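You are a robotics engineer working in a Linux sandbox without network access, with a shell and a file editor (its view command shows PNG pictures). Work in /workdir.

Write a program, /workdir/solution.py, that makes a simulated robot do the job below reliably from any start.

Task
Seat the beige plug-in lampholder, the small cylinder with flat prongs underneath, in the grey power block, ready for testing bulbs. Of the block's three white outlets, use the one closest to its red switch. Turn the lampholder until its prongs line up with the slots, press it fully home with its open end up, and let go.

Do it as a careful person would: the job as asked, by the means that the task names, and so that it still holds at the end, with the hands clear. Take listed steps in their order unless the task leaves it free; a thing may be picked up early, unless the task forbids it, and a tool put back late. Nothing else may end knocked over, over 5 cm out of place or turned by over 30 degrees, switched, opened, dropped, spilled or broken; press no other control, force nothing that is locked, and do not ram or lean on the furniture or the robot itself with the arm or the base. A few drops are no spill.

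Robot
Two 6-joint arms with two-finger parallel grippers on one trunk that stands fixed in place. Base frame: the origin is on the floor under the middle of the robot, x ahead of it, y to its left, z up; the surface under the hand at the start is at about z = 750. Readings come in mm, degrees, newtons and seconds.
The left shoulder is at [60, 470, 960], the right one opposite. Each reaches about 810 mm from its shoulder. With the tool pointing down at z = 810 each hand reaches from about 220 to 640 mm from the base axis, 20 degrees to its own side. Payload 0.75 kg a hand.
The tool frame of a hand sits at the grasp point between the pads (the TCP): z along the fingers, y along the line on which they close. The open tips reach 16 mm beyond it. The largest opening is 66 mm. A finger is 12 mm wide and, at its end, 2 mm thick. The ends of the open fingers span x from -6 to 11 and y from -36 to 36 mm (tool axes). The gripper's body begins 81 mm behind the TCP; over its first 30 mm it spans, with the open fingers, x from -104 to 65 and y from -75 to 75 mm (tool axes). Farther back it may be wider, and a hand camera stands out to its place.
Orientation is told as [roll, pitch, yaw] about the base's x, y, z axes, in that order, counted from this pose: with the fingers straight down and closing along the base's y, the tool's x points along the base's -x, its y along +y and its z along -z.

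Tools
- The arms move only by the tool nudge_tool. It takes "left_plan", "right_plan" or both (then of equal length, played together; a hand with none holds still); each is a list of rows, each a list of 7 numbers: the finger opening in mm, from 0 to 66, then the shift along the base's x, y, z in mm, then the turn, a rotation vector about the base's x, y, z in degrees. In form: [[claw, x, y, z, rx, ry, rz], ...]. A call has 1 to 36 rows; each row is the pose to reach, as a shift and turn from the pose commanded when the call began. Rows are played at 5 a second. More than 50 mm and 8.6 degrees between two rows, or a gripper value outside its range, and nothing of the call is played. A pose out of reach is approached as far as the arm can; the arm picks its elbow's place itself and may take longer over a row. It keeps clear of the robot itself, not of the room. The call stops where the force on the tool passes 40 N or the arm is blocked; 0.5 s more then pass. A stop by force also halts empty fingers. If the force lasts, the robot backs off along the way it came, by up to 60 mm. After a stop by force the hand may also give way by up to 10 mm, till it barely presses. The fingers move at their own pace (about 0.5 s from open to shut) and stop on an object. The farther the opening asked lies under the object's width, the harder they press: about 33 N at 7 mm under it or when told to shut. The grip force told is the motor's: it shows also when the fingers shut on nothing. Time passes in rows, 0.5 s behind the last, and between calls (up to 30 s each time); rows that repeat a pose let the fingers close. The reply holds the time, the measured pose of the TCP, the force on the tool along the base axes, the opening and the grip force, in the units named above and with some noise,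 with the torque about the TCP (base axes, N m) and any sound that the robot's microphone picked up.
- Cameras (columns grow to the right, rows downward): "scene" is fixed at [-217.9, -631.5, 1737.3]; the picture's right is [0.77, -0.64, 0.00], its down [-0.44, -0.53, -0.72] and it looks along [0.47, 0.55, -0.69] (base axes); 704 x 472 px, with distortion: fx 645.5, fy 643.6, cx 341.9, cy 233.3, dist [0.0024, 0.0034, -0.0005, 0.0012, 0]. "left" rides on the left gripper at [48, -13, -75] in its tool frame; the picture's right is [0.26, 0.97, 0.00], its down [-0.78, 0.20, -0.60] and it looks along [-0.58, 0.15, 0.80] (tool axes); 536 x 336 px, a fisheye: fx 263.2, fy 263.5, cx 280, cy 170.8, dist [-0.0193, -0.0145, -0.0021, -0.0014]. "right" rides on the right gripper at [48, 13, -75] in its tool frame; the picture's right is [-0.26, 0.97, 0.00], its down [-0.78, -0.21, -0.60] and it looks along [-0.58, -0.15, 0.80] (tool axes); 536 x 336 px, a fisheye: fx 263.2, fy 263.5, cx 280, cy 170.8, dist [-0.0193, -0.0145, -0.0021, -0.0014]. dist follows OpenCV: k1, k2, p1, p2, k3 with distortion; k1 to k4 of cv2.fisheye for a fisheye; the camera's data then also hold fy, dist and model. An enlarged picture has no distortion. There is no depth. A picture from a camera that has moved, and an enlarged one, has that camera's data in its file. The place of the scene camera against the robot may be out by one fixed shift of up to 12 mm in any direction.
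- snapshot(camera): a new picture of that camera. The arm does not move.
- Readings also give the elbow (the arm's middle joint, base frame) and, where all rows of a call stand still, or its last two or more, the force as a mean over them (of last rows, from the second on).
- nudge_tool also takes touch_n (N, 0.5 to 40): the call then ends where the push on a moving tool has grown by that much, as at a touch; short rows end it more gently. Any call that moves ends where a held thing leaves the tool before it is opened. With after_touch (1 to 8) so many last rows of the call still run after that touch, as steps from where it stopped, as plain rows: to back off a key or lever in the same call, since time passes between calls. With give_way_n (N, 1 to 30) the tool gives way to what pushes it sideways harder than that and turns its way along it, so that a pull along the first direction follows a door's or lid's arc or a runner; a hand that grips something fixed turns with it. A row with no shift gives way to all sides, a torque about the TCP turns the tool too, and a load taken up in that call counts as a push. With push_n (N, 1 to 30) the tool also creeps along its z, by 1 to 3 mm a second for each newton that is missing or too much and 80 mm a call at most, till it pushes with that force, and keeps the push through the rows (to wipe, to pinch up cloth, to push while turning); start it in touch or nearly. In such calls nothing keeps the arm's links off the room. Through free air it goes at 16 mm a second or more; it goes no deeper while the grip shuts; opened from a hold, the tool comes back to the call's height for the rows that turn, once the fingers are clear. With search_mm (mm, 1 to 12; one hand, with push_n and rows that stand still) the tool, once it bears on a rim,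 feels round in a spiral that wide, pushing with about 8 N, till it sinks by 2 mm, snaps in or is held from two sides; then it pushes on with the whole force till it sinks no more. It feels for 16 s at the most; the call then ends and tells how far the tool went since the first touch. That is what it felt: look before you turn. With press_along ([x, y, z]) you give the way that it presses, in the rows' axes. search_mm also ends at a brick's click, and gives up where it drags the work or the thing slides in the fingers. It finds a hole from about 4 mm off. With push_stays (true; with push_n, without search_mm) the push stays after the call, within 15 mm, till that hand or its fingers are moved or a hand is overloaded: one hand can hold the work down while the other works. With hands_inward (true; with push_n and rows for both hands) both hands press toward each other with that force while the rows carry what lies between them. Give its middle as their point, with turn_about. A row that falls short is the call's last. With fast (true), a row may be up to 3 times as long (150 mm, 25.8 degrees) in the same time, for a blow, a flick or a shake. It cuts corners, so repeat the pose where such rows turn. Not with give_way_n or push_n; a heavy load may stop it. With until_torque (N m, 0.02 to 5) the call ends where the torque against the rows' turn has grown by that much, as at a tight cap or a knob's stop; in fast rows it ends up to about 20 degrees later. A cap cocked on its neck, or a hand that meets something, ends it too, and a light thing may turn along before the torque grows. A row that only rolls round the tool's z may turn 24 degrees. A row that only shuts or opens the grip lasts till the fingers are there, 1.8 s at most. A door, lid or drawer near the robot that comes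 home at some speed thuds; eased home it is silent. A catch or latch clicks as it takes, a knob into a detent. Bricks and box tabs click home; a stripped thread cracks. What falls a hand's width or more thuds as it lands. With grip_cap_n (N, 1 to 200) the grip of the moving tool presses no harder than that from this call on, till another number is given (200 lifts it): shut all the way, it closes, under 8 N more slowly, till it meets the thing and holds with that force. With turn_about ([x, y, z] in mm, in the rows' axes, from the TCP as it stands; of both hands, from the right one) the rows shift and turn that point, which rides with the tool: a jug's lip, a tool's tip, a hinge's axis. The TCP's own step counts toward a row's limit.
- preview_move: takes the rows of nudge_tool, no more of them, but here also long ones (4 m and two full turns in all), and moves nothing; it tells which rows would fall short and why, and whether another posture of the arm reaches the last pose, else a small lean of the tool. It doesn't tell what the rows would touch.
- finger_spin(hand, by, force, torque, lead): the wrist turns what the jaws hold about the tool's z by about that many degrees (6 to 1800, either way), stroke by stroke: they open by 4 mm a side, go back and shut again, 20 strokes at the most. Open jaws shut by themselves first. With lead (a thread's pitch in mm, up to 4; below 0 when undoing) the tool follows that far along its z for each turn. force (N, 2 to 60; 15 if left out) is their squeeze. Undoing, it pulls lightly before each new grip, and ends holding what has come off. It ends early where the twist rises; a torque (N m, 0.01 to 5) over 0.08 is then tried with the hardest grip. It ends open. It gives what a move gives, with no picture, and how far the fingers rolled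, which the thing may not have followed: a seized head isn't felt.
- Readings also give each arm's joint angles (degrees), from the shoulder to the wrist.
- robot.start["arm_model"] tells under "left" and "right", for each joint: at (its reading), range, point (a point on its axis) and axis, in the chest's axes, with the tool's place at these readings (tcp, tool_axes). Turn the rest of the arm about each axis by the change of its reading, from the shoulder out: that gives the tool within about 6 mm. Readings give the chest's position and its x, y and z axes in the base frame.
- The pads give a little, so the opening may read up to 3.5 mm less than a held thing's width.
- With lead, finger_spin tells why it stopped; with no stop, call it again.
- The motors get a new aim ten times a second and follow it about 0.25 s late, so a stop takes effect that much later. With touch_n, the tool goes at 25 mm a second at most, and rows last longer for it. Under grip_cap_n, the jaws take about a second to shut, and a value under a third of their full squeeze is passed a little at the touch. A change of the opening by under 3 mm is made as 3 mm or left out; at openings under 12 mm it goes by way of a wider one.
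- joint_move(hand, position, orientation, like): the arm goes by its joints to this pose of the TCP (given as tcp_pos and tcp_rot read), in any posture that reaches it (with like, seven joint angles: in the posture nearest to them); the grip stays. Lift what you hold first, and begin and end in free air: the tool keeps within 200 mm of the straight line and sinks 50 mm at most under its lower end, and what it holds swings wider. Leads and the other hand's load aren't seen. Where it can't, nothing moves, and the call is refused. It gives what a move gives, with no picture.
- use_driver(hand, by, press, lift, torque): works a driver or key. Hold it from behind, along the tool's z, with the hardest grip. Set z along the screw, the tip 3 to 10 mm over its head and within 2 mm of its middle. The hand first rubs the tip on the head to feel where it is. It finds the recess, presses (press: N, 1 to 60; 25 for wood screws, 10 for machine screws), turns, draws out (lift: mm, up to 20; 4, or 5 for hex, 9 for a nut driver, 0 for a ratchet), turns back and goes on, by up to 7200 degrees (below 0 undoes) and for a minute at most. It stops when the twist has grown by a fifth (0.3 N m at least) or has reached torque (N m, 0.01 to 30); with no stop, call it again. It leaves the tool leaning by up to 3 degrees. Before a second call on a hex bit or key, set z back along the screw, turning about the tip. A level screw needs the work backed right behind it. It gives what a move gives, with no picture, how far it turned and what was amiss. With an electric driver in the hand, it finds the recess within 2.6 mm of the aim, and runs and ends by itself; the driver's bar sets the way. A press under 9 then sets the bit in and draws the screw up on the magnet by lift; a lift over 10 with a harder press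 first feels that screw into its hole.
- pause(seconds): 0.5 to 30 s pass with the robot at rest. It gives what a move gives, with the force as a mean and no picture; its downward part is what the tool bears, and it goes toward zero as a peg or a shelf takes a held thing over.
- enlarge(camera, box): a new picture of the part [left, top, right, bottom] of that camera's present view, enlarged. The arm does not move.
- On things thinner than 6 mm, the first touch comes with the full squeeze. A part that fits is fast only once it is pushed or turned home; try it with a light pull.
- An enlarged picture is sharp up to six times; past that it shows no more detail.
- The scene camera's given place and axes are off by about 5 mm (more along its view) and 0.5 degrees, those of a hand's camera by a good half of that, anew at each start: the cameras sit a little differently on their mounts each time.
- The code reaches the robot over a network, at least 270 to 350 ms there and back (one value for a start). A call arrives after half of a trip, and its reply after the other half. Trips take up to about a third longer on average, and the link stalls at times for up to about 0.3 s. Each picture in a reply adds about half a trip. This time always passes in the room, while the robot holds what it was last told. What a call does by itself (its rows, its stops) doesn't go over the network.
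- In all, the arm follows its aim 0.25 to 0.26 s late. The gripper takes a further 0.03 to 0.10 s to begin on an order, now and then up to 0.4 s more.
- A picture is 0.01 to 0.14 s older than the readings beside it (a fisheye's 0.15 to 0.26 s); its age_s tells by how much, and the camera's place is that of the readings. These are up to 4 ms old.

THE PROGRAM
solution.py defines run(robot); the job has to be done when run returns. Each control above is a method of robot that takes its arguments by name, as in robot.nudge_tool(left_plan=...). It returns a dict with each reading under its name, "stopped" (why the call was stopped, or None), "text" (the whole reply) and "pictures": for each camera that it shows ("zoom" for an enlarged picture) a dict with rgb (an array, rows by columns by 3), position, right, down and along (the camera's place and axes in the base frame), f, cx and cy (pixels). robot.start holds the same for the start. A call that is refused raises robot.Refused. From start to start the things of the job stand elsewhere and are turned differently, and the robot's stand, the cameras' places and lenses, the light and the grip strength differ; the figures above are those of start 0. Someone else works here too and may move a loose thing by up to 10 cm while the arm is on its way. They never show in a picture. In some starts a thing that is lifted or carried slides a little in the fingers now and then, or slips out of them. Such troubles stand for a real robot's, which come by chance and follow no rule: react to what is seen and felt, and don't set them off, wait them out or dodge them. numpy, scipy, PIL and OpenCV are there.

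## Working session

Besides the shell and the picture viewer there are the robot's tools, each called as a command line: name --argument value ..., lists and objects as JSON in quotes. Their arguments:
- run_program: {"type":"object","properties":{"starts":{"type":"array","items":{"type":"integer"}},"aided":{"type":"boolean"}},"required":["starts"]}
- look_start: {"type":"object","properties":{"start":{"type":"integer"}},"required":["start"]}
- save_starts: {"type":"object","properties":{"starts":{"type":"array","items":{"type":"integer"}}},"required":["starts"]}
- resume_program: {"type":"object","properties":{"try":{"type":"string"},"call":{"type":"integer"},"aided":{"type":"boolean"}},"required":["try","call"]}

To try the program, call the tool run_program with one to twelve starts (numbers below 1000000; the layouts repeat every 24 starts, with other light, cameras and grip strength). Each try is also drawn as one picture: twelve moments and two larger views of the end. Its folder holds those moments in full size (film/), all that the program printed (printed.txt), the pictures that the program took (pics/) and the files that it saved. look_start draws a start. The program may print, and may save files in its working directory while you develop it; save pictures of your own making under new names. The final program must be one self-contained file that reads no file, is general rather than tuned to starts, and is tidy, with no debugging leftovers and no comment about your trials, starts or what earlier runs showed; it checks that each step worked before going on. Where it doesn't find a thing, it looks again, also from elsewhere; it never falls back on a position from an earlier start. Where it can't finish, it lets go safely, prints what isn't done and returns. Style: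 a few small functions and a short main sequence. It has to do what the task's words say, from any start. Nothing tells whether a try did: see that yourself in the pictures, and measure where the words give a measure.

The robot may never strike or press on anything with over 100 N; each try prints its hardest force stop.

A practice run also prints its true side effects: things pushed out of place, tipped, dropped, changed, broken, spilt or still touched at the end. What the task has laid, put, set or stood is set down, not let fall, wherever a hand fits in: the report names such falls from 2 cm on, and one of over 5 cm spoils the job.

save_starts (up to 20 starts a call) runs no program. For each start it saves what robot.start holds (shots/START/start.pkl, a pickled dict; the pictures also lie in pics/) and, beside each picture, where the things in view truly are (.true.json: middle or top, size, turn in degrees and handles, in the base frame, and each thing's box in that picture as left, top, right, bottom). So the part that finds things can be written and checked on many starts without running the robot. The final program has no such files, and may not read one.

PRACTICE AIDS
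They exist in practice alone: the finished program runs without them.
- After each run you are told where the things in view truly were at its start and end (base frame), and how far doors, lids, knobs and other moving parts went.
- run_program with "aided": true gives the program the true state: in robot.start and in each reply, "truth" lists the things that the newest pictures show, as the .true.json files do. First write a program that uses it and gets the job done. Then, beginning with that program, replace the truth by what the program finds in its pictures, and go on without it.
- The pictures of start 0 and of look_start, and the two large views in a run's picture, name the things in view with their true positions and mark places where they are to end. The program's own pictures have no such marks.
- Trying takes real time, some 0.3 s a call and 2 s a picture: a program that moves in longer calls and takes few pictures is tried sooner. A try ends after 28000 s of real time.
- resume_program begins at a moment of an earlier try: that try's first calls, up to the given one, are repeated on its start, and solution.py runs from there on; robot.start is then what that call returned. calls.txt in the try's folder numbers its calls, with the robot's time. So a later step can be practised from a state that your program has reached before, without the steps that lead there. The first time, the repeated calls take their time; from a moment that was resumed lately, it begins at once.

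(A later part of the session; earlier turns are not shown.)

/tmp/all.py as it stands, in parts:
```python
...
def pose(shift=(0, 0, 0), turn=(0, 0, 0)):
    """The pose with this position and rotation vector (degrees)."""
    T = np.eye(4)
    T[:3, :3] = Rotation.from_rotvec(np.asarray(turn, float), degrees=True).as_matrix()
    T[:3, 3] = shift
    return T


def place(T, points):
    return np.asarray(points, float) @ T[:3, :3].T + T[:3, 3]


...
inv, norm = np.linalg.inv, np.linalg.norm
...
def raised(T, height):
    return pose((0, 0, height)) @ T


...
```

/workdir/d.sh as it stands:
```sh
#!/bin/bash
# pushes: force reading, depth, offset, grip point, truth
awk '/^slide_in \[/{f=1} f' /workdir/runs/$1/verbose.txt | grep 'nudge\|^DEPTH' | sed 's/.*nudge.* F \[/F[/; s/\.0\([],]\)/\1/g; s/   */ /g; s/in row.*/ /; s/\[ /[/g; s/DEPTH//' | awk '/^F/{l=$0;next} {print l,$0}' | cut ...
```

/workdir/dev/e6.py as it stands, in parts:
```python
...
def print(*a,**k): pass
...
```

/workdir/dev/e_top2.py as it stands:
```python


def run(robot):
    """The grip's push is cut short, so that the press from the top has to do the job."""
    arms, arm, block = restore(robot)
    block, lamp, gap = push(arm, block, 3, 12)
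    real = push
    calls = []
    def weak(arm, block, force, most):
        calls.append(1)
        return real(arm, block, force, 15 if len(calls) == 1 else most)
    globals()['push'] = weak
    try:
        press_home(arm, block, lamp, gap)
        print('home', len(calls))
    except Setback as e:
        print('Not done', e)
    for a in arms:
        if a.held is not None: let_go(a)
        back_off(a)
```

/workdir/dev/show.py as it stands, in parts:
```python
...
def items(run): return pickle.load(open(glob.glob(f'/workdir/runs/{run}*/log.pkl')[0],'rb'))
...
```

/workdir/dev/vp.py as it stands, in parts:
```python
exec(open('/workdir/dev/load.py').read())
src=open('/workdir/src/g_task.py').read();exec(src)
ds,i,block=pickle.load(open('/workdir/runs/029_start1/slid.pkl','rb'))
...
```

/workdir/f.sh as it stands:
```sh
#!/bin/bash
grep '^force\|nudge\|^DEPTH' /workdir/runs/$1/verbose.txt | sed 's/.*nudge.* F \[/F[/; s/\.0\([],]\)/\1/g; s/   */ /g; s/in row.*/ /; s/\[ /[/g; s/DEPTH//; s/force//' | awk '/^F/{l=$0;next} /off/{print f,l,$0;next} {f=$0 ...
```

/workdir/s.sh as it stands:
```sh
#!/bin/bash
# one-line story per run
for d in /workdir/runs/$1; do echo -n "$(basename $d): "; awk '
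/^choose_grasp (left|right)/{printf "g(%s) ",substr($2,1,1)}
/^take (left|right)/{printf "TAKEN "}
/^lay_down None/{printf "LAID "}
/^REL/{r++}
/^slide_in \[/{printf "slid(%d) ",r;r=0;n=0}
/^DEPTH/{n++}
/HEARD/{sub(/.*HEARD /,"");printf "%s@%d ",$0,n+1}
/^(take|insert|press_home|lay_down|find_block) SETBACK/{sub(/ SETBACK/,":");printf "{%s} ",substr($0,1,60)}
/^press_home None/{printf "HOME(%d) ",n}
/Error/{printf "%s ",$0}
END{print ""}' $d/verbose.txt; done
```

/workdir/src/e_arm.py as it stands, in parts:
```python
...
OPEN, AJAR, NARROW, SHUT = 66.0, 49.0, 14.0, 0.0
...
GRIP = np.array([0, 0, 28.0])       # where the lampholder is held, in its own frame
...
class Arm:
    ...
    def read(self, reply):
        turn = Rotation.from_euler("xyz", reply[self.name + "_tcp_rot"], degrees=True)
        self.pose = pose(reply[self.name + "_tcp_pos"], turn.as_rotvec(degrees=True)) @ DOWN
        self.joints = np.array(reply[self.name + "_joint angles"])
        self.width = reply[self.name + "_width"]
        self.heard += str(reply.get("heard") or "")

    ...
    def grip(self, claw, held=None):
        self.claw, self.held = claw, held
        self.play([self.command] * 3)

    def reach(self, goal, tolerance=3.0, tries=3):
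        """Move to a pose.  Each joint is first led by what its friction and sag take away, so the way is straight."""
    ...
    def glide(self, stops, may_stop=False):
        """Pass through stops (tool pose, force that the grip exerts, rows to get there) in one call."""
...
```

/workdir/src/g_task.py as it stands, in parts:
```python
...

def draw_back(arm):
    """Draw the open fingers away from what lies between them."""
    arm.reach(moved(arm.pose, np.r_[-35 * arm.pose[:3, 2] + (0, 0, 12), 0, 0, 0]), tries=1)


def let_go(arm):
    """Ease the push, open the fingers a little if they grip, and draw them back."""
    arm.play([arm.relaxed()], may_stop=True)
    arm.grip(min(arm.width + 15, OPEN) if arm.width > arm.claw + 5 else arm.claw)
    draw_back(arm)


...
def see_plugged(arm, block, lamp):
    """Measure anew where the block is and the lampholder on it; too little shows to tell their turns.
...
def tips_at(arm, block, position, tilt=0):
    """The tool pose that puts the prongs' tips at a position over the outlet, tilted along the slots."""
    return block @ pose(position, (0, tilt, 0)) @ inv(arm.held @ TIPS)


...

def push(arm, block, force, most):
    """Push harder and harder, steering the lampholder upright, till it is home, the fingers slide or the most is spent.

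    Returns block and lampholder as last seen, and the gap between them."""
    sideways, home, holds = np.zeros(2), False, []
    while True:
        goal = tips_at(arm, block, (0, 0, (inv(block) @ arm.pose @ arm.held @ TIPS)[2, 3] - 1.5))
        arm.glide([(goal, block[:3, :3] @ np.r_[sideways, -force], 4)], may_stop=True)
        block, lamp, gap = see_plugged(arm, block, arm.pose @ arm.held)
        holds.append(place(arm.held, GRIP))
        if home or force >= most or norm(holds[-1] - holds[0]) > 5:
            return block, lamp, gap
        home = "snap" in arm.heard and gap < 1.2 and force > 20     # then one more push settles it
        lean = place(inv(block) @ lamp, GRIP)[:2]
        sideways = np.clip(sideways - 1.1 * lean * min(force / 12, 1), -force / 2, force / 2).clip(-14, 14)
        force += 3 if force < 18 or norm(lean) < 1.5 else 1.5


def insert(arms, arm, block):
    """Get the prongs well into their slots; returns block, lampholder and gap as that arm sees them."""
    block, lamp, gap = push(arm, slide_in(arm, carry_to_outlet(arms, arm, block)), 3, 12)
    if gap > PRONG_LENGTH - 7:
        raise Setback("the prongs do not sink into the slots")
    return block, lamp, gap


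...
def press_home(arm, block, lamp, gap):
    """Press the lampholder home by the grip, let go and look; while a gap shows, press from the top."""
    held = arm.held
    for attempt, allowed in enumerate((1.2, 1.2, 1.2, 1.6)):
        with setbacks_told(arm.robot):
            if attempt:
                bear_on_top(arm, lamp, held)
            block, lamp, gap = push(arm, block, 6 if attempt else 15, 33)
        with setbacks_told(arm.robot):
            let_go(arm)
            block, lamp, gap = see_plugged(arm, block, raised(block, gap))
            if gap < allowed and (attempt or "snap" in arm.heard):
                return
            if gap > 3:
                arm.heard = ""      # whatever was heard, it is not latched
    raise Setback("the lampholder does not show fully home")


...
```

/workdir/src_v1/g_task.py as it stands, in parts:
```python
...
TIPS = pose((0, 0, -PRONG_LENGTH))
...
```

View /workdir/m.png

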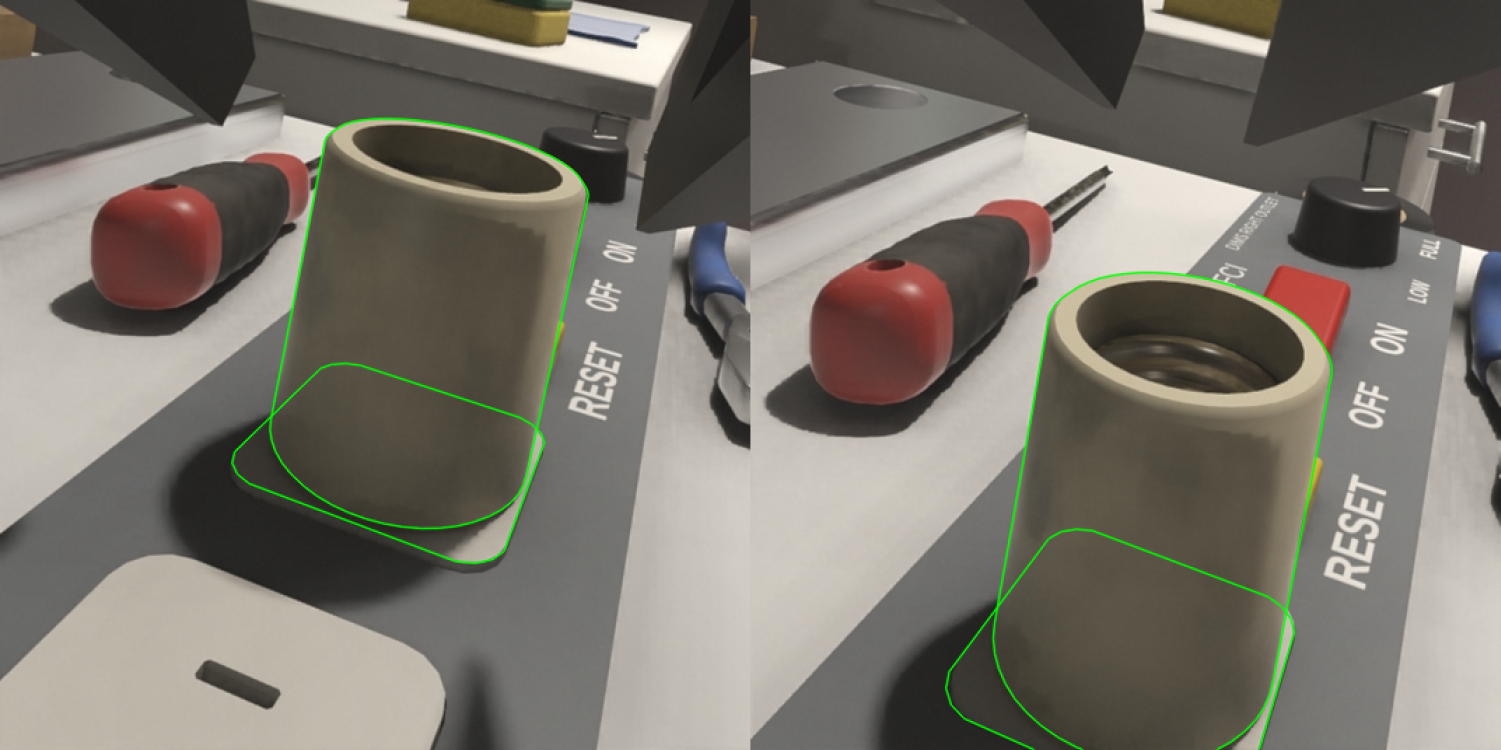

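```bash
cd /workdir && python3 - <<'EOF'
p='src/g_task.py';s=open(p).read()
old=s[s.index('def draw_back('):s.index('def let_go(')]
new='''def draw_back(arm, start):
    """Draw the open fingers away from what lies between them at a tool pose."""
    arm.reach(raised(start @ pose((0, 0, -35)), 12), tries=1)


'''
s=s.replace(old,new)
s=s.replace('''    arm.grip(min(arm.width + 15, OPEN) if arm.width > arm.claw + 5 else arm.claw)
    draw_back(arm)
''','''    arm.grip(min(arm.width + 15, OPEN) if arm.width > arm.claw + 5 else arm.claw)
    draw_back(arm, arm.pose)
''')
s=s.replace('''            draw_back(arm)
            arm.claw = OPEN
''','''            draw_back(arm, arm.pose)
            arm.claw = OPEN
''')
s=s.replace('''            let_go(arm)
            block, lamp, gap = see_plugged(arm, block, raised(block, gap))
''','''            let_go(arm)
            if attempt:
                arm.grip(AJAR)
                draw_back(arm, block @ inv(held))       # from there the whole outlet shows
            block, lamp, gap = see_plugged(arm, block, raised(block, gap))
''')
open(p,'w').write(s)
EOF
grep -n "draw_back" src/*.py; ./mk.sh dev/e_top2.py runs/056_start129/slid.pkl && echo ok
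```

```text
src/g_task.py:12:def draw_back(arm, start):
src/g_task.py:21:    draw_back(arm, arm.pose)
src/g_task.py:28:            draw_back(arm, arm.pose)
src/g_task.py:347:                draw_back(arm, block @ inv(held))       # from there the whole outlet shows
ok
```

resume_program --try "056_start129" --call 59 --aided true

```text
start 129: the program ran to its end; ended at 180 s after 50 calls; force stops 0; side effects: none; picture: runs/058_start129/film.png
truly, at the start (base frame, mm): plug-in lampholder middle [332.0, 71.0, 778.0], turned -57.0 degrees; right bench outlet middle [490.0, 5.0, 781.0], turned -90.0 degrees; dimmer knob middle [490.0, -163.0, 797.0], turned to 135.0 degrees (shut -135.0, open 135.0); power block switch middle [490.0, -92.0, 794.0], turned to -12.0 degrees (shut -12.0, open 12.0); reset button middle [480.0, -34.0, 792.0], slid to -0.0 (shut 0.0, open 3.0); pliers middle [433.0, -199.0, 758.0], turned 88.0 degrees; test button middle [500.0, -34.0, 792.0], slid to -0.0 (shut 0.0, open 3.0); insulating tape middle [500.0, -272.0, 759.0], turned -90.0 degrees; cross screwdriver middle [595.0, -175.0, 765.0], turned -84.0 degrees; voltage pen middle [585.0, 50.0, 759.0], turned 99.0 degrees; battery cap middle [575.0, 123.0, 759.0], turned 99.0 degrees; outlet tester middle [578.0, 209.0, 763.0], turned -107.0 degrees
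truly, at the end (base frame, mm): plug-in lampholder middle [489.0, 6.0, 803.0], turned -92.0 degrees; right bench outlet middle [490.0, 5.0, 781.0], turned -90.0 degrees; reset button middle [480.0, -34.0, 792.0], slid to -0.0 (shut 0.0, open 3.0); test button middle [500.0, -34.0, 792.0], slid to -0.0 (shut 0.0, open 3.0); voltage pen button middle [588.0, 36.0, 770.0], slid to -0.0 (shut 0.0, open 2.0); voltage pen middle [585.0, 50.0, 759.0], turned 99.0 degrees; battery cap middle [575.0, 123.0, 759.0], turned 99.0 degrees; power block switch middle [490.0, -92.0, 794.0], turned to -12.0 degrees (shut -12.0, open 12.0); outlet tester middle [578.0, 209.0, 763.0], turned -107.0 degrees; dimmer knob middle [490.0, -163.0, 797.0], turned to 135.0 degrees (shut -135.0, open 135.0); chrome cover plate middle [700.0, -30.0, 760.0], turned -90.0 degrees; cross screwdriver middle [595.0, -175.0, 765.0], turned -84.0 degrees; pliers middle [433.0, -199.0, 758.0], turned 88.0 degrees; insulating tape middle [500.0, -272.0, 759.0], turned -90.0 degrees; sponge middle [600.0, -470.0, 816.0]; parts dish middle [840.0, 95.0, 771.0], turned -90.0 degrees
truly, parts that move: dimmer knob turns from -135 (shut) to 135 (open) degrees: 135 at the start, 135 to 135 on the way, 135 at the end; power block switch turns from -12 (shut) to 12 (open) degrees: -12 at the start, -12 to -12 on the way, -12 at the end; reset button slides from 0 (shut) to 3 (open) mm: -0 at the start, -0 to -0 on the way, -0 at the end; test button slides from 0 (shut) to 3 (open) mm: -0 at the start, -0 to -0 on the way, -0 at the end; voltage pen button slides from 0 (shut) to 2 (open) mm: -0 at the start, -0 to -0 on the way, -0 at the end
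home 2
```

```bash
cd /workdir && ./f.sh 058_start129; grep SETBACK runs/058_start129/verbose.txt
```

```text
 F[16.6, -12.4, 3] w 33.8   9.7 off [0.1 0.6] grip [-3.6 3.3 2.6] ([490, 5, 809], -91, 1)
 F[-11.7, 9.7, 11.5] w 33.8   9.8 off [-0.2 0.3] grip [-3.5 3.4 2.8] ([490, 4, 809], -91, 1)
 F[-10, 5.9, 13.4] w 33.8   10.1 off [-0.3 -0.1] grip [-3.5 2.9 2.7] ([490, 4, 808], -92, 2)
 F[5.6, -7.4, 17] w 33.8   10.5 off [-0.2 0.3] grip [-3.5 2.8 2.5] ([490, 4, 808], -91, 1)
 F[-9.9, 2.1, 19.3] w 33.8   10.7 off [-0.2 0.6] grip [-3.4 2.9 2.5] ([490, 5, 808], -91, 1)
 F[14.6, -12.8, -8.6] w 48.7   10.6 off [0.2 0.3] grip [4.2 2.1 42.9] ([490, 4, 808], -91, 1)
 F[-4.6, 3.5, 11.6] w 13.7   10.2 off [-0.5 -2.6] grip [15.6 4. 20.1] ([489, 4, 808], -91, 2)
 F[1.5, -9.5, 12.9] w 13.9   11.3 off [2.2 0.5] grip [14.6 2.4 21.1] ([491, 6, 807], -92, 4)
 F[5.3, -6.9, 16.8] w 13.4   11.3 off [0.6 0.4] grip [14.4 3.1 21.1] ([490, 6, 807], -93, 3)
 F[12.2, -7.7, 20.9] w 13.4   11.4 off [0.2 0.2] grip [14. 3.2 20.9] ([490, 6, 807], -93, 3)
 F[11.1, -6.8, 22.9] w 13.2   11.5 off [-0.2 0.1] grip [14.5 3.5 21.2] ([490, 6, 807], -93, 3)
 F[4.3, -5.2, 24.5] w 13.2   11.6 off [-0.4 0.2] grip [14.2 3.5 21.2] ([490, 6, 807], -93, 3)
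 F[7.9, -8.1, 28.2] w 13.0   11.7 off [-0.5 0.3] grip [14. 3.5 21.2] ([490, 6, 807], -93, 3)
 F[0.9, -5.4, 29.4] w 12.7   11.8 off [-0.5 0.5] grip [13.9 3.6 21.3] ([490, 6, 807], -93, 4)
 F[6.9, -11, 33.4] w 12.7   13.0 off [-0.4 2.4] grip [13.8 3.3 21.3] ([490, 7, 806], -92, 4)
 F[-1.1, 3.9, 33.4] w 12.5   15.0 off [-1.6 1.9] grip [13.4 3.1 20.7] ([489, 6, 805], -93, 4)
 F[-13.7, 12.3, 34.8] w 12.5 HEARD snap  16.2 off [-1.6 1.7] grip [13.7 3.7 20.9] ([489, 6, 803], -92, 4)
 F[-14.3, 9.8, 5.2] w 48.7   15.9 off [-1.2 0.8] grip [5.1 -1.3 42.9] ([489, 6, 803], -92, 3)
```

```bash
cd /workdir && python3 - <<'EOF'
p='src/g_task.py';s=open(p).read()
old=s[s.index('def push(arm'):s.index('def insert(')]
new='''def push(arm, block, force, most):
    """Push harder and harder, steering the lampholder upright, till it is home, the fingers slide or the most is spent.

    Returns block and lampholder as last seen, and the gap between them."""
    sideways, home, holds = np.zeros(2), False, []
    while True:
        goal = tips_at(arm, block, (0, 0, (inv(block) @ arm.pose @ arm.held @ TIPS)[2, 3] - 1.5))
        arm.glide([(goal, block[:3, :3] @ np.r_[sideways, -force], 4)], may_stop=True)
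        block, lamp, gap = see_plugged(arm, block, arm.pose @ arm.held)
        holds.append(place(arm.held, GRIP))
        settled, home = home, "snap" in arm.heard and gap < 1.2 and force > 20      # one more push settles it
        if settled or force >= most and not home or norm(holds[-1] - holds[0]) > 5:
            return block, lamp, gap
        lean = place(inv(block) @ lamp, GRIP)[:2]
        sideways = np.clip(sideways - 1.1 * lean * min(force / 12, 1), -force / 2, force / 2).clip(-14, 14)
        force = min(force + (3 if force < 18 or norm(lean) < 1.5 else 1.5), most)


'''
s=s.replace(old,new).replace("push(arm, block, 6 if attempt else 15, 33)","push(arm, block, 6 if attempt else 15, 34)")
open(p,'w').write(s)
EOF
awk 'length>120' src/*.py; ./mk.sh /dev/null && echo ok
```

```text
ok
```

run_program --starts '[133,134,135,136,137,138]' --aided true

```text
start 133: the program ran to its end; ended at 153 s after 103 calls; force stops 2, the hardest at 41 N; side effects: none; picture: runs/059_start133/film.png
truly, at the start (base frame, mm): plug-in lampholder middle [419.0, -23.0, 778.0], turned 28.0 degrees; right bench outlet middle [490.0, -95.0, 781.0], turned -90.0 degrees; reset button middle [480.0, -134.0, 792.0], slid to -0.0 (shut 0.0, open 3.0); power block switch middle [490.0, -192.0, 794.0], turned to -12.0 degrees (shut -12.0, open 12.0); test button middle [500.0, -134.0, 792.0], slid to -0.0 (shut 0.0, open 3.0); dimmer knob middle [490.0, -263.0, 797.0], turned to 135.0 degrees (shut -135.0, open 135.0); pliers middle [433.0, -299.0, 758.0], turned 88.0 degrees; insulating tape middle [500.0, -372.0, 759.0], turned -90.0 degrees; battery cap middle [575.0, 23.0, 759.0], turned 99.0 degrees; outlet tester middle [578.0, 109.0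, 763.0], turned -107.0 degrees; cross screwdriver middle [595.0, -275.0, 765.0], turned -84.0 degrees; voltage pen middle [585.0, -50.0, 759.0], turned 99.0 degrees
truly, at the end (base frame, mm): plug-in lampholder middle [489.0, -95.0, 802.0], turned 89.0 degrees; right bench outlet middle [490.0, -95.0, 781.0], turned -90.0 degrees; reset button middle [480.0, -134.0, 792.0], slid to -0.0 (shut 0.0, open 3.0); test button middle [500.0, -134.0, 792.0], slid to -0.0 (shut 0.0, open 3.0); power block switch middle [490.0, -192.0, 794.0], turned to -12.0 degrees (shut -12.0, open 12.0); dimmer knob middle [490.0, -263.0, 797.0], turned to 135.0 degrees (shut -135.0, open 135.0); voltage pen button middle [588.0, -64.0, 770.0], slid to -0.0 (shut 0.0, open 2.0); voltage pen middle [585.0, -50.0, 759.0], turned 99.0 degrees; cross screwdriver middle [595.0, -275.0, 765.0], turned -84.0 degrees; pliers middle [433.0, -299.0, 758.0], turned 88.0 degrees; battery cap middle [575.0, 23.0, 759.0], turned 99.0 degrees; insulating tape middle [500.0, -372.0, 759.0], turned -90.0 degrees; chrome cover plate middle [700.0, -130.0, 760.0], turned -90.0 degrees; fourth lampholder middle [529.0, 403.0, 767.0], turned to 0.0 degrees (shut -2.0, open 2.0); outlet tester middle [578.0, 109.0, 763.0], turned -107.0 degrees; extension cord middle [442.0, 488.0, 754.0]
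truly, parts that move: reset button slides from 0 (shut) to 3 (open) mm: -0 at the start, -0 to -0 on the way, -0 at the end; power block switch turns from -12 (shut) to 12 (open) degrees: -12 at the start, -12 to -12 on the way, -12 at the end; test button slides from 0 (shut) to 3 (open) mm: -0 at the start, -0 to -0 on the way, -0 at the end; dimmer knob turns from -135 (shut) to 135 (open) degrees: 135 at the start, 135 to 135 on the way, 135 at the end; fourth lampholder turns from -2 (shut) to 2 (open) degrees: 0 at the start, 0 to 0 on the way, 0 at the end; third lampholder turns from -2 (shut) to 2 (open) degrees: 0 at the start, 0 to 0 on the way, 0 at the end; voltage pen button slides from 0 (shut) to 2 (open) mm: -0 at the start, -0 to -0 on the way, -0 at the end
The lampholder is plugged in.

start 134: the program ran to its end; ended at 125 s after 80 calls; force stops 0; side effects: none; picture: runs/059_start134/film.png
truly, at the start (base frame, mm): plug-in lampholder middle [232.0, 33.0, 778.0], turned 32.0 degrees; right bench outlet middle [490.0, -95.0, 781.0], turned -90.0 degrees; power block switch middle [490.0, -192.0, 794.0], turned to -12.0 degrees (shut -12.0, open 12.0); reset button middle [480.0, -134.0, 792.0], slid to -0.0 (shut 0.0, open 3.0); dimmer knob middle [490.0, -263.0, 797.0], turned to 135.0 degrees (shut -135.0, open 135.0); test button middle [500.0, -134.0, 792.0], slid to -0.0 (shut 0.0, open 3.0); outlet tester middle [578.0, 109.0, 763.0], turned -107.0 degrees; pliers middle [433.0, -299.0, 758.0], turned 88.0 degrees; battery cap middle [575.0, 23.0, 759.0], turned 99.0 degrees; voltage pen middle [585.0, -50.0, 759.0], turned 99.0 degrees; insulating tape middle [500.0, -372.0, 759.0], turned -90.0 degrees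; cross screwdriver middle [595.0, -275.0, 765.0], turned -84.0 degrees
truly, at the end (base frame, mm): plug-in lampholder middle [490.0, -95.0, 803.0], turned -90.0 degrees; right bench outlet middle [490.0, -95.0, 781.0], turned -90.0 degrees; reset button middle [480.0, -134.0, 792.0], slid to -0.0 (shut 0.0, open 3.0); test button middle [500.0, -134.0, 792.0], slid to -0.0 (shut 0.0, open 3.0); power block switch middle [490.0, -192.0, 794.0], turned to -12.0 degrees (shut -12.0, open 12.0); dimmer knob middle [490.0, -263.0, 797.0], turned to 135.0 degrees (shut -135.0, open 135.0); voltage pen middle [585.0, -50.0, 759.0], turned 99.0 degrees; pliers middle [433.0, -299.0, 758.0], turned 88.0 degrees; battery cap middle [575.0, 23.0, 759.0], turned 99.0 degrees; cross screwdriver middle [595.0, -275.0, 765.0], turned -84.0 degrees; chrome cover plate middle [700.0, -130.0, 760.0], turned -90.0 degrees; insulating tape middle [500.0, -372.0, 759.0], turned -90.0 degrees; outlet tester middle [578.0, 109.0, 763.0], turned -107.0 degrees; fourth lampholder middle [529.0, 403.0, 767.0], turned to 0.0 degrees (shut -2.0, open 2.0); split cord end middle [438.0, 488.0, 752.0], turned -90.0 degrees; extension cord middle [442.0, 488.0, 754.0]
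truly, parts that move: power block switch turns from -12 (shut) to 12 (open) degrees: -12 at the start, -12 to -12 on the way, -12 at the end; reset button slides from 0 (shut) to 3 (open) mm: -0 at the start, -0 to -0 on the way, -0 at the end; dimmer knob turns from -135 (shut) to 135 (open) degrees: 135 at the start, 135 to 135 on the way, 135 at the end; test button slides from 0 (shut) to 3 (open) mm: -0 at the start, -0 to -0 on the way, -0 at the end; third lampholder turns from -2 (shut) to 2 (open) degrees: 0 at the start, 0 to 0 on the way, 0 at the end; voltage pen button slides from 0 (shut) to 2 (open) mm: -0 at the start, -0 to -0 on the way, -0 at the end; fourth lampholder turns from -2 (shut) to 2 (open) degrees: 0 at the start, 0 to 0 on the way, 0 at the end
The lampholder is plugged in.

start 135: the program ran to its end; ended at 290 s after 184 calls; force stops 1, the hardest at 40 N; side effects: none; picture: runs/059_start135/film.png
truly, at the start (base frame, mm): plug-in lampholder middle [375.0, -35.0, 778.0], turned -112.0 degrees; right bench outlet middle [490.0, 5.0, 781.0], turned -90.0 degrees; dimmer knob middle [490.0, -163.0, 797.0], turned to 135.0 degrees (shut -135.0, open 135.0); reset button middle [480.0, -34.0, 792.0], slid to -0.0 (shut 0.0, open 3.0); power block switch middle [490.0, -92.0, 794.0], turned to -12.0 degrees (shut -12.0, open 12.0); pliers middle [433.0, -199.0, 758.0], turned 88.0 degrees; test button middle [500.0, -34.0, 792.0], slid to -0.0 (shut 0.0, open 3.0); insulating tape middle [500.0, -272.0, 759.0], turned -90.0 degrees; battery cap middle [575.0, 123.0, 759.0], turned 99.0 degrees; voltage pen button middle [588.0, 36.0, 770.0], slid to -0.0 (shut 0.0, open 2.0); voltage pen middle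 [585.0, 50.0, 759.0], turned 99.0 degrees; outlet tester middle [578.0, 209.0, 763.0], turned -107.0 degrees; cross screwdriver middle [595.0, -175.0, 765.0], turned -84.0 degrees
truly, at the end (base frame, mm): plug-in lampholder middle [489.0, 5.0, 803.0], turned -89.0 degrees; right bench outlet middle [490.0, 5.0, 781.0], turned -90.0 degrees; reset button middle [480.0, -34.0, 792.0], slid to -0.0 (shut 0.0, open 3.0); test button middle [500.0, -34.0, 792.0], slid to -0.0 (shut 0.0, open 3.0); power block switch middle [490.0, -92.0, 794.0], turned to -12.0 degrees (shut -12.0, open 12.0); dimmer knob middle [490.0, -163.0, 797.0], turned to 135.0 degrees (shut -135.0, open 135.0); voltage pen button middle [588.0, 36.0, 770.0], slid to -0.0 (shut 0.0, open 2.0); voltage pen middle [585.0, 50.0, 759.0], turned 99.0 degrees; pliers middle [433.0, -199.0, 758.0], turned 88.0 degrees; battery cap middle [575.0, 123.0, 759.0], turned 99.0 degrees; cross screwdriver middle [595.0, -175.0, 765.0], turned -84.0 degrees; chrome cover plate middle [700.0, -30.0, 760.0], turned -90.0 degrees; outlet tester middle [578.0, 209.0, 763.0], turned -107.0 degrees; fourth lampholder middle [529.0, 503.0, 767.0], turned to 0.0 degrees (shut -2.0, open 2.0); split cord end middle [438.0, 588.0, 752.0], turned -90.0 degrees; extension cord middle [443.0, 588.0, 754.0]
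truly, parts that move: dimmer knob turns from -135 (shut) to 135 (open) degrees: 135 at the start, 135 to 135 on the way, 135 at the end; reset button slides from 0 (shut) to 3 (open) mm: -0 at the start, -0 to -0 on the way, -0 at the end; power block switch turns from -12 (shut) to 12 (open) degrees: -12 at the start, -12 to -12 on the way, -12 at the end; test button slides from 0 (shut) to 3 (open) mm: -0 at the start, -0 to -0 on the way, -0 at the end; voltage pen button slides from 0 (shut) to 2 (open) mm: -0 at the start, -0 to -0 on the way, -0 at the end; fourth lampholder turns from -2 (shut) to 2 (open) degrees: 0 at the start, 0 to 0 on the way, 0 at the end
Setback: stopped in row 4 (left hand): the force on the tool passed its limit at 40 N (the readings are from after the stop); the commanded pose is now the measured one
The lampholder is plugged in.

start 136: the program ran to its end; ended at 131 s after 81 calls; force stops 0; side effects: none; picture: runs/059_start136/film.png
truly, at the start (base frame, mm): plug-in lampholder middle [461.0, -76.0, 778.0], turned 161.0 degrees; right bench outlet middle [540.0, -45.0, 781.0], turned -90.0 degrees; reset button middle [530.0, -84.0, 792.0], slid to -0.0 (shut 0.0, open 3.0); test button middle [550.0, -84.0, 792.0], slid to -0.0 (shut 0.0, open 3.0); power block switch middle [540.0, -142.0, 794.0], turned to -12.0 degrees (shut -12.0, open 12.0); battery cap middle [625.0, 73.0, 759.0], turned 99.0 degrees; voltage pen button middle [638.0, -14.0, 770.0], slid to -0.0 (shut 0.0, open 2.0); voltage pen middle [635.0, 0.0, 759.0], turned 99.0 degrees; outlet tester middle [628.0, 159.0, 763.0], turned -107.0 degrees; dimmer knob middle [540.0, -213.0, 797.0], turned to 135.0 degrees (shut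 -135.0, open 135.0); pliers middle [483.0, -249.0, 758.0], turned 88.0 degrees; insulating tape middle [550.0, -322.0, 759.0], turned -90.0 degrees
truly, at the end (base frame, mm): plug-in lampholder middle [539.0, -45.0, 803.0], turned 92.0 degrees; right bench outlet middle [540.0, -45.0, 781.0], turned -90.0 degrees; reset button middle [530.0, -84.0, 792.0], slid to -0.0 (shut 0.0, open 3.0); test button middle [550.0, -84.0, 792.0], slid to -0.0 (shut 0.0, open 3.0); power block switch middle [540.0, -142.0, 794.0], turned to -12.0 degrees (shut -12.0, open 12.0); dimmer knob middle [540.0, -213.0, 797.0], turned to 135.0 degrees (shut -135.0, open 135.0); voltage pen button middle [638.0, -14.0, 770.0], slid to -0.0 (shut 0.0, open 2.0); voltage pen middle [635.0, 0.0, 759.0], turned 99.0 degrees; pliers middle [483.0, -249.0, 758.0], turned 88.0 degrees; battery cap middle [625.0, 73.0, 759.0], turned 99.0 degrees; cross screwdriver middle [645.0, -225.0, 765.0], turned -84.0 degrees; insulating tape middle [550.0, -322.0, 759.0], turned -90.0 degrees; chrome cover plate middle [750.0, -80.0, 760.0], turned -90.0 degrees; outlet tester middle [628.0, 159.0, 763.0], turned -107.0 degrees; fourth lampholder middle [579.0, 453.0, 767.0], turned to 0.0 degrees (shut -2.0, open 2.0); extension cord middle [492.0, 538.0, 754.0]
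truly, parts that move: reset button slides from 0 (shut) to 3 (open) mm: -0 at the start, -0 to -0 on the way, -0 at the end; test button slides from 0 (shut) to 3 (open) mm: -0 at the start, -0 to -0 on the way, -0 at the end; power block switch turns from -12 (shut) to 12 (open) degrees: -12 at the start, -12 to -12 on the way, -12 at the end; voltage pen button slides from 0 (shut) to 2 (open) mm: -0 at the start, -0 to -0 on the way, -0 at the end; dimmer knob turns from -135 (shut) to 135 (open) degrees: 135 at the start, 135 to 135 on the way, 135 at the end; fourth lampholder turns from -2 (shut) to 2 (open) degrees: 0 at the start, 0 to 0 on the way, 0 at the end
The lampholder is plugged in.

start 137: the program ran to its end; ended at 192 s after 123 calls; force stops 0; side effects: none; picture: runs/059_start137/film.png
truly, at the start (base frame, mm): plug-in lampholder middle [339.0, 120.0, 778.0], turned 164.0 degrees; right bench outlet middle [490.0, -45.0, 781.0], turned -90.0 degrees; power block switch middle [490.0, -142.0, 794.0], turned to -12.0 degrees (shut -12.0, open 12.0); reset button middle [480.0, -84.0, 792.0], slid to -0.0 (shut 0.0, open 3.0); dimmer knob middle [490.0, -213.0, 797.0], turned to 135.0 degrees (shut -135.0, open 135.0); test button middle [500.0, -84.0, 792.0], slid to -0.0 (shut 0.0, open 3.0); pliers middle [433.0, -249.0, 758.0], turned 88.0 degrees; insulating tape middle [500.0, -322.0, 759.0], turned -90.0 degrees; outlet tester middle [578.0, 159.0, 763.0], turned -107.0 degrees; cross screwdriver middle [595.0, -225.0, 765.0], turned -84.0 degrees; battery cap middle [575.0, 73.0, 759.0], turned 99.0 degrees; voltage pen middle [585.0, 0.0, 759.0], turned 99.0 degrees
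truly, at the end (base frame, mm): plug-in lampholder middle [489.0, -45.0, 803.0], turned -89.0 degrees; right bench outlet middle [490.0, -45.0, 781.0], turned -90.0 degrees; reset button middle [480.0, -84.0, 792.0], slid to -0.0 (shut 0.0, open 3.0); test button middle [500.0, -84.0, 792.0], slid to -0.0 (shut 0.0, open 3.0); power block switch middle [490.0, -142.0, 794.0], turned to -12.0 degrees (shut -12.0, open 12.0); voltage pen button middle [588.0, -14.0, 770.0], slid to -0.0 (shut 0.0, open 2.0); voltage pen middle [585.0, 0.0, 759.0], turned 99.0 degrees; battery cap middle [575.0, 73.0, 759.0], turned 99.0 degrees; dimmer knob middle [490.0, -213.0, 797.0], turned to 135.0 degrees (shut -135.0, open 135.0); outlet tester middle [578.0, 159.0, 763.0], turned -107.0 degrees; pliers middle [433.0, -249.0, 758.0], turned 88.0 degrees; cross screwdriver middle [595.0, -225.0, 765.0], turned -84.0 degrees; insulating tape middle [500.0, -322.0, 759.0], turned -90.0 degrees; chrome cover plate middle [700.0, -80.0, 760.0], turned -90.0 degrees; sponge middle [600.0, -520.0, 816.0]; parts dish middle [840.0, 45.0, 771.0], turned -90.0 degrees
truly, parts that move: power block switch turns from -12 (shut) to 12 (open) degrees: -12 at the start, -12 to -12 on the way, -12 at the end; reset button slides from 0 (shut) to 3 (open) mm: -0 at the start, -0 to -0 on the way, -0 at the end; dimmer knob turns from -135 (shut) to 135 (open) degrees: 135 at the start, 135 to 135 on the way, 135 at the end; test button slides from 0 (shut) to 3 (open) mm: -0 at the start, -0 to -0 on the way, -0 at the end; fourth lampholder turns from -2 (shut) to 2 (open) degrees: 0 at the start, 0 to 0 on the way, 0 at the end; voltage pen button slides from 0 (shut) to 2 (open) mm: -0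 at the start, -0 to -0 on the way, -0 at the end
The lampholder is plugged in.

start 138: the program ran to its end; ended at 233 s after 151 calls; force stops 1, the hardest at 40 N; side effects: none; picture: runs/059_start138/film.png
truly, at the start (base frame, mm): plug-in lampholder middle [237.0, -83.0, 778.0], turned 4.0 degrees; right bench outlet middle [490.0, -95.0, 781.0], turned -90.0 degrees; dimmer knob middle [490.0, -263.0, 797.0], turned to 135.0 degrees (shut -135.0, open 135.0); insulating tape middle [500.0, -372.0, 759.0], turned -90.0 degrees; pliers middle [433.0, -299.0, 758.0], turned 88.0 degrees; power block switch middle [490.0, -192.0, 794.0], turned to -12.0 degrees (shut -12.0, open 12.0); cross screwdriver middle [595.0, -275.0, 765.0], turned -84.0 degrees; reset button middle [480.0, -134.0, 792.0], slid to -0.0 (shut 0.0, open 3.0); test button middle [500.0, -134.0, 792.0], slid to -0.0 (shut 0.0, open 3.0); sponge middle [600.0, -570.0, 816.0]; battery cap middle [575.0, 23.0, 759.0], turned 99.0 degrees; outlet tester middle [578.0, 109.0, 763.0], turned -107.0 degrees; voltage pen button middle [588.0, -64.0, 770.0], slid to -0.0 (shut 0.0, open 2.0); voltage pen middle [585.0, -50.0, 759.0], turned 99.0 degrees; glass cleaner trigger middle [814.0, -524.0, 1025.0], turned to -0.0 degrees (shut 0.0, open 20.0); chrome cover plate middle [700.0, -130.0, 760.0], turned -90.0 degrees
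truly, at the end (base frame, mm): plug-in lampholder middle [489.0, -95.0, 803.0], turned 88.0 degrees; right bench outlet middle [490.0, -95.0, 781.0], turned -90.0 degrees; reset button middle [480.0, -134.0, 792.0], slid to -0.0 (shut 0.0, open 3.0); test button middle [500.0, -134.0, 792.0], slid to -0.0 (shut 0.0, open 3.0); power block switch middle [490.0, -192.0, 794.0], turned to -12.0 degrees (shut -12.0, open 12.0); dimmer knob middle [490.0, -263.0, 797.0], turned to 135.0 degrees (shut -135.0, open 135.0); voltage pen middle [585.0, -50.0, 759.0], turned 99.0 degrees; battery cap middle [575.0, 23.0, 759.0], turned 99.0 degrees; pliers middle [433.0, -299.0, 758.0], turned 88.0 degrees; cross screwdriver middle [595.0, -275.0, 765.0], turned -84.0 degrees; outlet tester middle [578.0, 109.0, 763.0], turned -107.0 degrees; chrome cover plate middle [700.0, -130.0, 760.0], turned -90.0 degrees; fourth lampholder middle [529.0, 403.0, 767.0], turned to 0.0 degrees (shut -2.0, open 2.0); insulating tape middle [500.0, -372.0, 759.0], turned -90.0 degrees; extension cord middle [442.0, 488.0, 754.0]; neutral cord tail middle [431.0, 535.0, 753.0]
truly, parts that move: dimmer knob turns from -135 (shut) to 135 (open) degrees: 135 at the start, 135 to 135 on the way, 135 at the end; power block switch turns from -12 (shut) to 12 (open) degrees: -12 at the start, -12 to -12 on the way, -12 at the end; reset button slides from 0 (shut) to 3 (open) mm: -0 at the start, -0 to -0 on the way, -0 at the end; test button slides from 0 (shut) to 3 (open) mm: -0 at the start, -0 to -0 on the way, -0 at the end; voltage pen button slides from 0 (shut) to 2 (open) mm: -0 at the start, -0 to -0 on the way, -0 at the end; glass cleaner trigger turns from 0 (shut) to 20 (open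) degrees: -0 at the start, -0 to -0 on the way, -0 at the end; third lampholder turns from -2 (shut) to 2 (open) degrees: 0 at the start, 0 to 0 on the way, 0 at the end; fourth lampholder turns from -2 (shut) to 2 (open) degrees: 0 at the start, 0 to 0 on the way, 0 at the end
The lampholder is plugged in.
```

```bash
cd /workdir && ./s.sh '059*'
```

```text
059_start133: g(r) g(r) TAKEN slid(3) HOME(22) 
059_start134: g(l) g(r) TAKEN slid(3) snap@11 HOME(13) 
059_start135: g(r) g(l) g(l) g(l) {take: stopped in row 4 (left hand): the force on the tool pa} g(l) TAKEN LAID g(r) TAKEN slid(3) snap@14 HOME(20) 
059_start136: g(r) g(r) TAKEN slid(3) snap@11 HOME(13) 
059_start137: g(l) g(l) g(l) TAKEN LAID g(l) TAKEN slid(3) snap@10 HOME(12) 
059_start138: g(r) g(r) TAKEN LAID g(r) TAKEN slid(3) HOME(25) 
```

```bash
cd /workdir && for d in 059_start133 059_start138; do echo $d; ./d.sh $d | cut -c1-120; done; grep -n "stopped in row" runs/059_start135/verbose.txt | cut -c1-60; python3 - <<'EOF'
import pickle
for d in ('133','138'):
    L=pickle.load(open(f'/workdir/runs/059_start{d}/log.pkl','rb'))
    print([ (k,v) for e in L if e[0]=='move' for k,v in e[4].items() if isinstance(v,str) and ('snap' in v or 'click' in v or 'heard' in v.lower() or 'sound' in v)][:3])
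EOF
grep -il "snap" runs/059_start133/* ; grep -n -i "snap[^s]" runs/059_start133/calls.txt | head -3
```

```text
059_start133
F[12.6, 6.5, 6.7] w 34.0   9.1 off [0.3 0.7] grip [-5.2 -0. 3.8] ([490, -94, 809], 90, 3)
F[-0.6, -0.6, 13.4] w 34.0   9.8 off [-0.2 0.6] grip [-5.2 0.1 4.3] ([490, -94, 809], 90, 2)
F[-12.6, -4.7, 15.2] w 34.0   9.9 off [-0.1 0.7] grip [-5.1 0. 4.1] ([490, -94, 808], 90, 2)
F[-0.8, 4.1, 18.2] w 34.1   11.0 off [0.1 -2.4] grip [-5.4 -0.2 2.7] ([490, -96, 808], 90, 2)
F[-12.2, -8.2, 21.7] w 34.0   11.3 off [0. -0.9] grip [-5.9 -0.1 2.8] ([490, -95, 807], 90, 1)
F[-3.5, -5.2, 22.8] w 34.0   11.0 off [0.1 -0.2] grip [-6.4 -0.3 2.6] ([490, -95, 807], 90, 1)
F[-1.9, -2.5, 22.8] w 34.1   11.2 off [-0.7 -0.1] grip [-7. 0.1 1.9] ([489, -95, 807], 90, 1)
F[-3, -0.3, 24.7] w 34.0   12.0 off [-1.1 -1.2] grip [-8.2 0.4 0.3] ([489, -95, 807], 90, 1)
F[-4.6, -3.4, 25.3] w 33.8   12.2 off [-2.3 -2.6] grip [-12.3 0.5 -3.6] ([489, -95, 807], 89, 2)
F[12.7, 9.2, -8.8] w 48.8   12.5 off [-1.4 -0.6] grip [-5.4 0.5 39.1] ([489, -95, 807], 89, 2)
F[-10.8, -6.1, 13] w 13.8   12.5 off [-1.4 -0.3] grip [16.8 -0.8 20.1] ([489, -95, 807], 89, 2)
F[-13.4, -4.7, 14.3] w 13.8   12.3 off [-0.3 -0.5] grip [16.5 0.1 19.5] ([489, -95, 807], 89, 1)
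F[-4.8, -4.2, 19.5] w 13.8   12.2 off [0.4 -0.5] grip [16.9 0.8 19.4] ([490, -95, 807], 89, 1)
F[-11.8, -7.8, 19.4] w 13.8   12.2 off [0.4 -0.5] grip [17. 0.9 19.3] ([490, -95, 807], 89, 1)
F[-4.9, -7.3, 23.7] w 13.6   12.3 off [-0. -0.4] grip [16.9 0.7 19.2] ([490, -95, 807], 89, 0)
F[2.6, -4.3, 27.2] w 13.5   12.3 off [-0.3 -0.2] grip [17. 0.8 19. ] ([490, -95, 806], 89, 0)
F[-6, -7.4, 27.5] w 13.3   14.7 off [-0.7 -0.7] grip [18. 0.9 19.5] ([489, -95, 804], 90, 1)
F[-7.2, -7.8, 31] w 13.2   16.4 off [-0.9 -0.8] grip [16.9 0.5 18.7] ([489, -95, 803], 90, 1)
F[0.5, -6.6, 36.4] w 13.1   16.3 off [-0.4 0. ] grip [16.5 0.8 18.2] ([489, -95, 802], 89, 0)
F[1.8, 0.9, 1.4] w 12.7 stopped    16.4 off [-0.3 -0. ] grip [16.9 1.1 18.1] ([489, -95, 802], 89, 0)
F[2.3, 1.8, 2] w 12.7 stopped    16.5 off [-0.4 -0.3] grip [17. 1.1 17.9] ([489, -95, 802], 89, 0)
F[1.9, 1, 6.3] w 48.8   16.6 off [-0.7 -1.1] grip [0.4 1.7 41.1] ([489, -95, 802], 89, 0)
059_start138
F[7.9, 4, 8.2] w 33.8   5.2 off [0.5 0.6] grip [-2.2 -3.1 6.6] ([490, -95, 813], 89, 2)
F[7.1, 7.3, 8.6] w 33.8   5.8 off [0. 0.7] grip [-1.9 -3. 6.7] ([490, -95, 813], 89, 2)
F[-8, -10.5, 12.3] w 33.8   9.5 off [-0.3 0.2] grip [-1.8 -3.2 6.3] ([490, -95, 809], 88, 1)
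F[8, 11, 16.3] w 33.8   10.5 off [-0.5 0. ] grip [-1.8 -3. 6.4] ([490, -95, 808], 88, 1)
F[-5, -9.7, 18.6] w 33.8   11.1 off [-1. 0.1] grip [-2. -3.1 6.2] ([489, -95, 808], 89, 0)
F[-3.2, -2, 23.2] w 33.8   11.2 off [-0.3 0.1] grip [-1.9 -3.2 6.3] ([490, -95, 807], 89, 1)
F[-3.8, -7.2, 22] w 33.8   11.3 off [0.4 0.2] grip [-2.1 -3. 6.4] ([490, -95, 807], 89, 2)
F[12.1, 9.2, 24.7] w 33.8   11.7 off [-0. -0.] grip [-1.9 -3.1 6.3] ([490, -95, 807], 89, 1)
F[-3, -7, 28.9] w 33.8   12.0 off [-0.6 -0.2] grip [-1.9 -2.9 6.1] ([490, -95, 807], 89, 1)
F[6, 3.6, 29.1] w 33.8   15.0 off [-1.4 -0.5] grip [-1.9 -3.3 5.7] ([489, -95, 804], 88, 1)
F[0.4, -1.6, 33.5] w 33.8   16.1 off [-1.6 -0.5] grip [-2.2 -2.9 5.8] ([489, -95, 803], 89, 1)
F[-8.1, -7.6, 37.2] w 33.8   16.5 off [-0.9 -0.2] grip [-2.1 -2.9 6. ] ([489, -95, 802], 88, 0)
F[11.9, 12.7, -8.1] w 48.8   16.3 off [-1.3 0.1] grip [8.5 -6. 47.7] ([489, -95, 802], 88, 0)
F[-8.2, -4.9, 14] w 13.3   16.8 off [-0.4 0.4] grip [16.7 -2.3 22.4] ([489, -95, 803], 88, 1)
F[-10, -10.7, 18.1] w 13.3   16.8 off [-0.3 0.4] grip [16.7 -2.3 22.5] ([489, -95, 803], 88, 1)
F[-8.7, -5.6, 22] w 13.3   16.8 off [-0.5 0.4] grip [16.6 -2.6 22.3] ([490, -95, 803], 88, 1)
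F[-3.6, 5.3, 21.7] w 13.3   16.6 off [0.1 0.4] grip [16.2 -2.6 22.4] ([490, -95, 803], 88, 1)
F[10.5, 15.4, 24.8] w 13.3   16.7 off [0. 0.2] grip [16.3 -2.5 22.3] ([489, -95, 803], 88, 0)
F[-7.4, -2.2, 26.5] w 13.1   16.9 off [-0.5 0.1] grip [16.4 -2.4 22.2] ([489, -95, 802], 88, 0)
F[-11, -5.8, 28.7] w 13.0   16.9 off [-0.5 0.1] grip [16.6 -2.5 22.2] ([489, -95, 802], 88, 0)
F[0.1, 7.1, 30.9] w 13.0   16.8 off [-0.1 0. ] grip [16. -2.7 21.9] ([489, -95, 802], 88, 0)
F[-1, 4.3, 33] w 12.9   16.9 off [-0.7 -0. ] grip [16.4 -2.5 22.3] ([489, -95, 802], 88, 0)
F[-7.4, -0.8, 34.5] w 12.9   16.9 off [-0.5 -0.1] grip [16.4 -2.1 22.3] ([489, -95, 802], 88, 0)
F[-2.3, -1.5, 0.9] w 12.6 stopped    16.8 off [-0.3 0.1] grip [16.4 -2.3 22.2] ([489, -95, 802], 88, 0)
F[-8.7, -10.6, 5.2] w 48.8   16.2 off [-1.3 0.1] grip [2.5 -4.8 45.5] ([489, -95, 803], 88, 0)
47:    42 nudge l 66.1 step [49.  10.9 -1.2 -2.5  0.3  0.6 -
48:take SETBACK stopped in row 4 (left hand): the force on t
[]
[]
runs/059_start133/calls.txt
runs/059_start133/log.pkl
runs/059_start133/solution.pygrep: runs/059_start133/film: Is a directory
grep: runs/059_start133/pics: Is a directory
```

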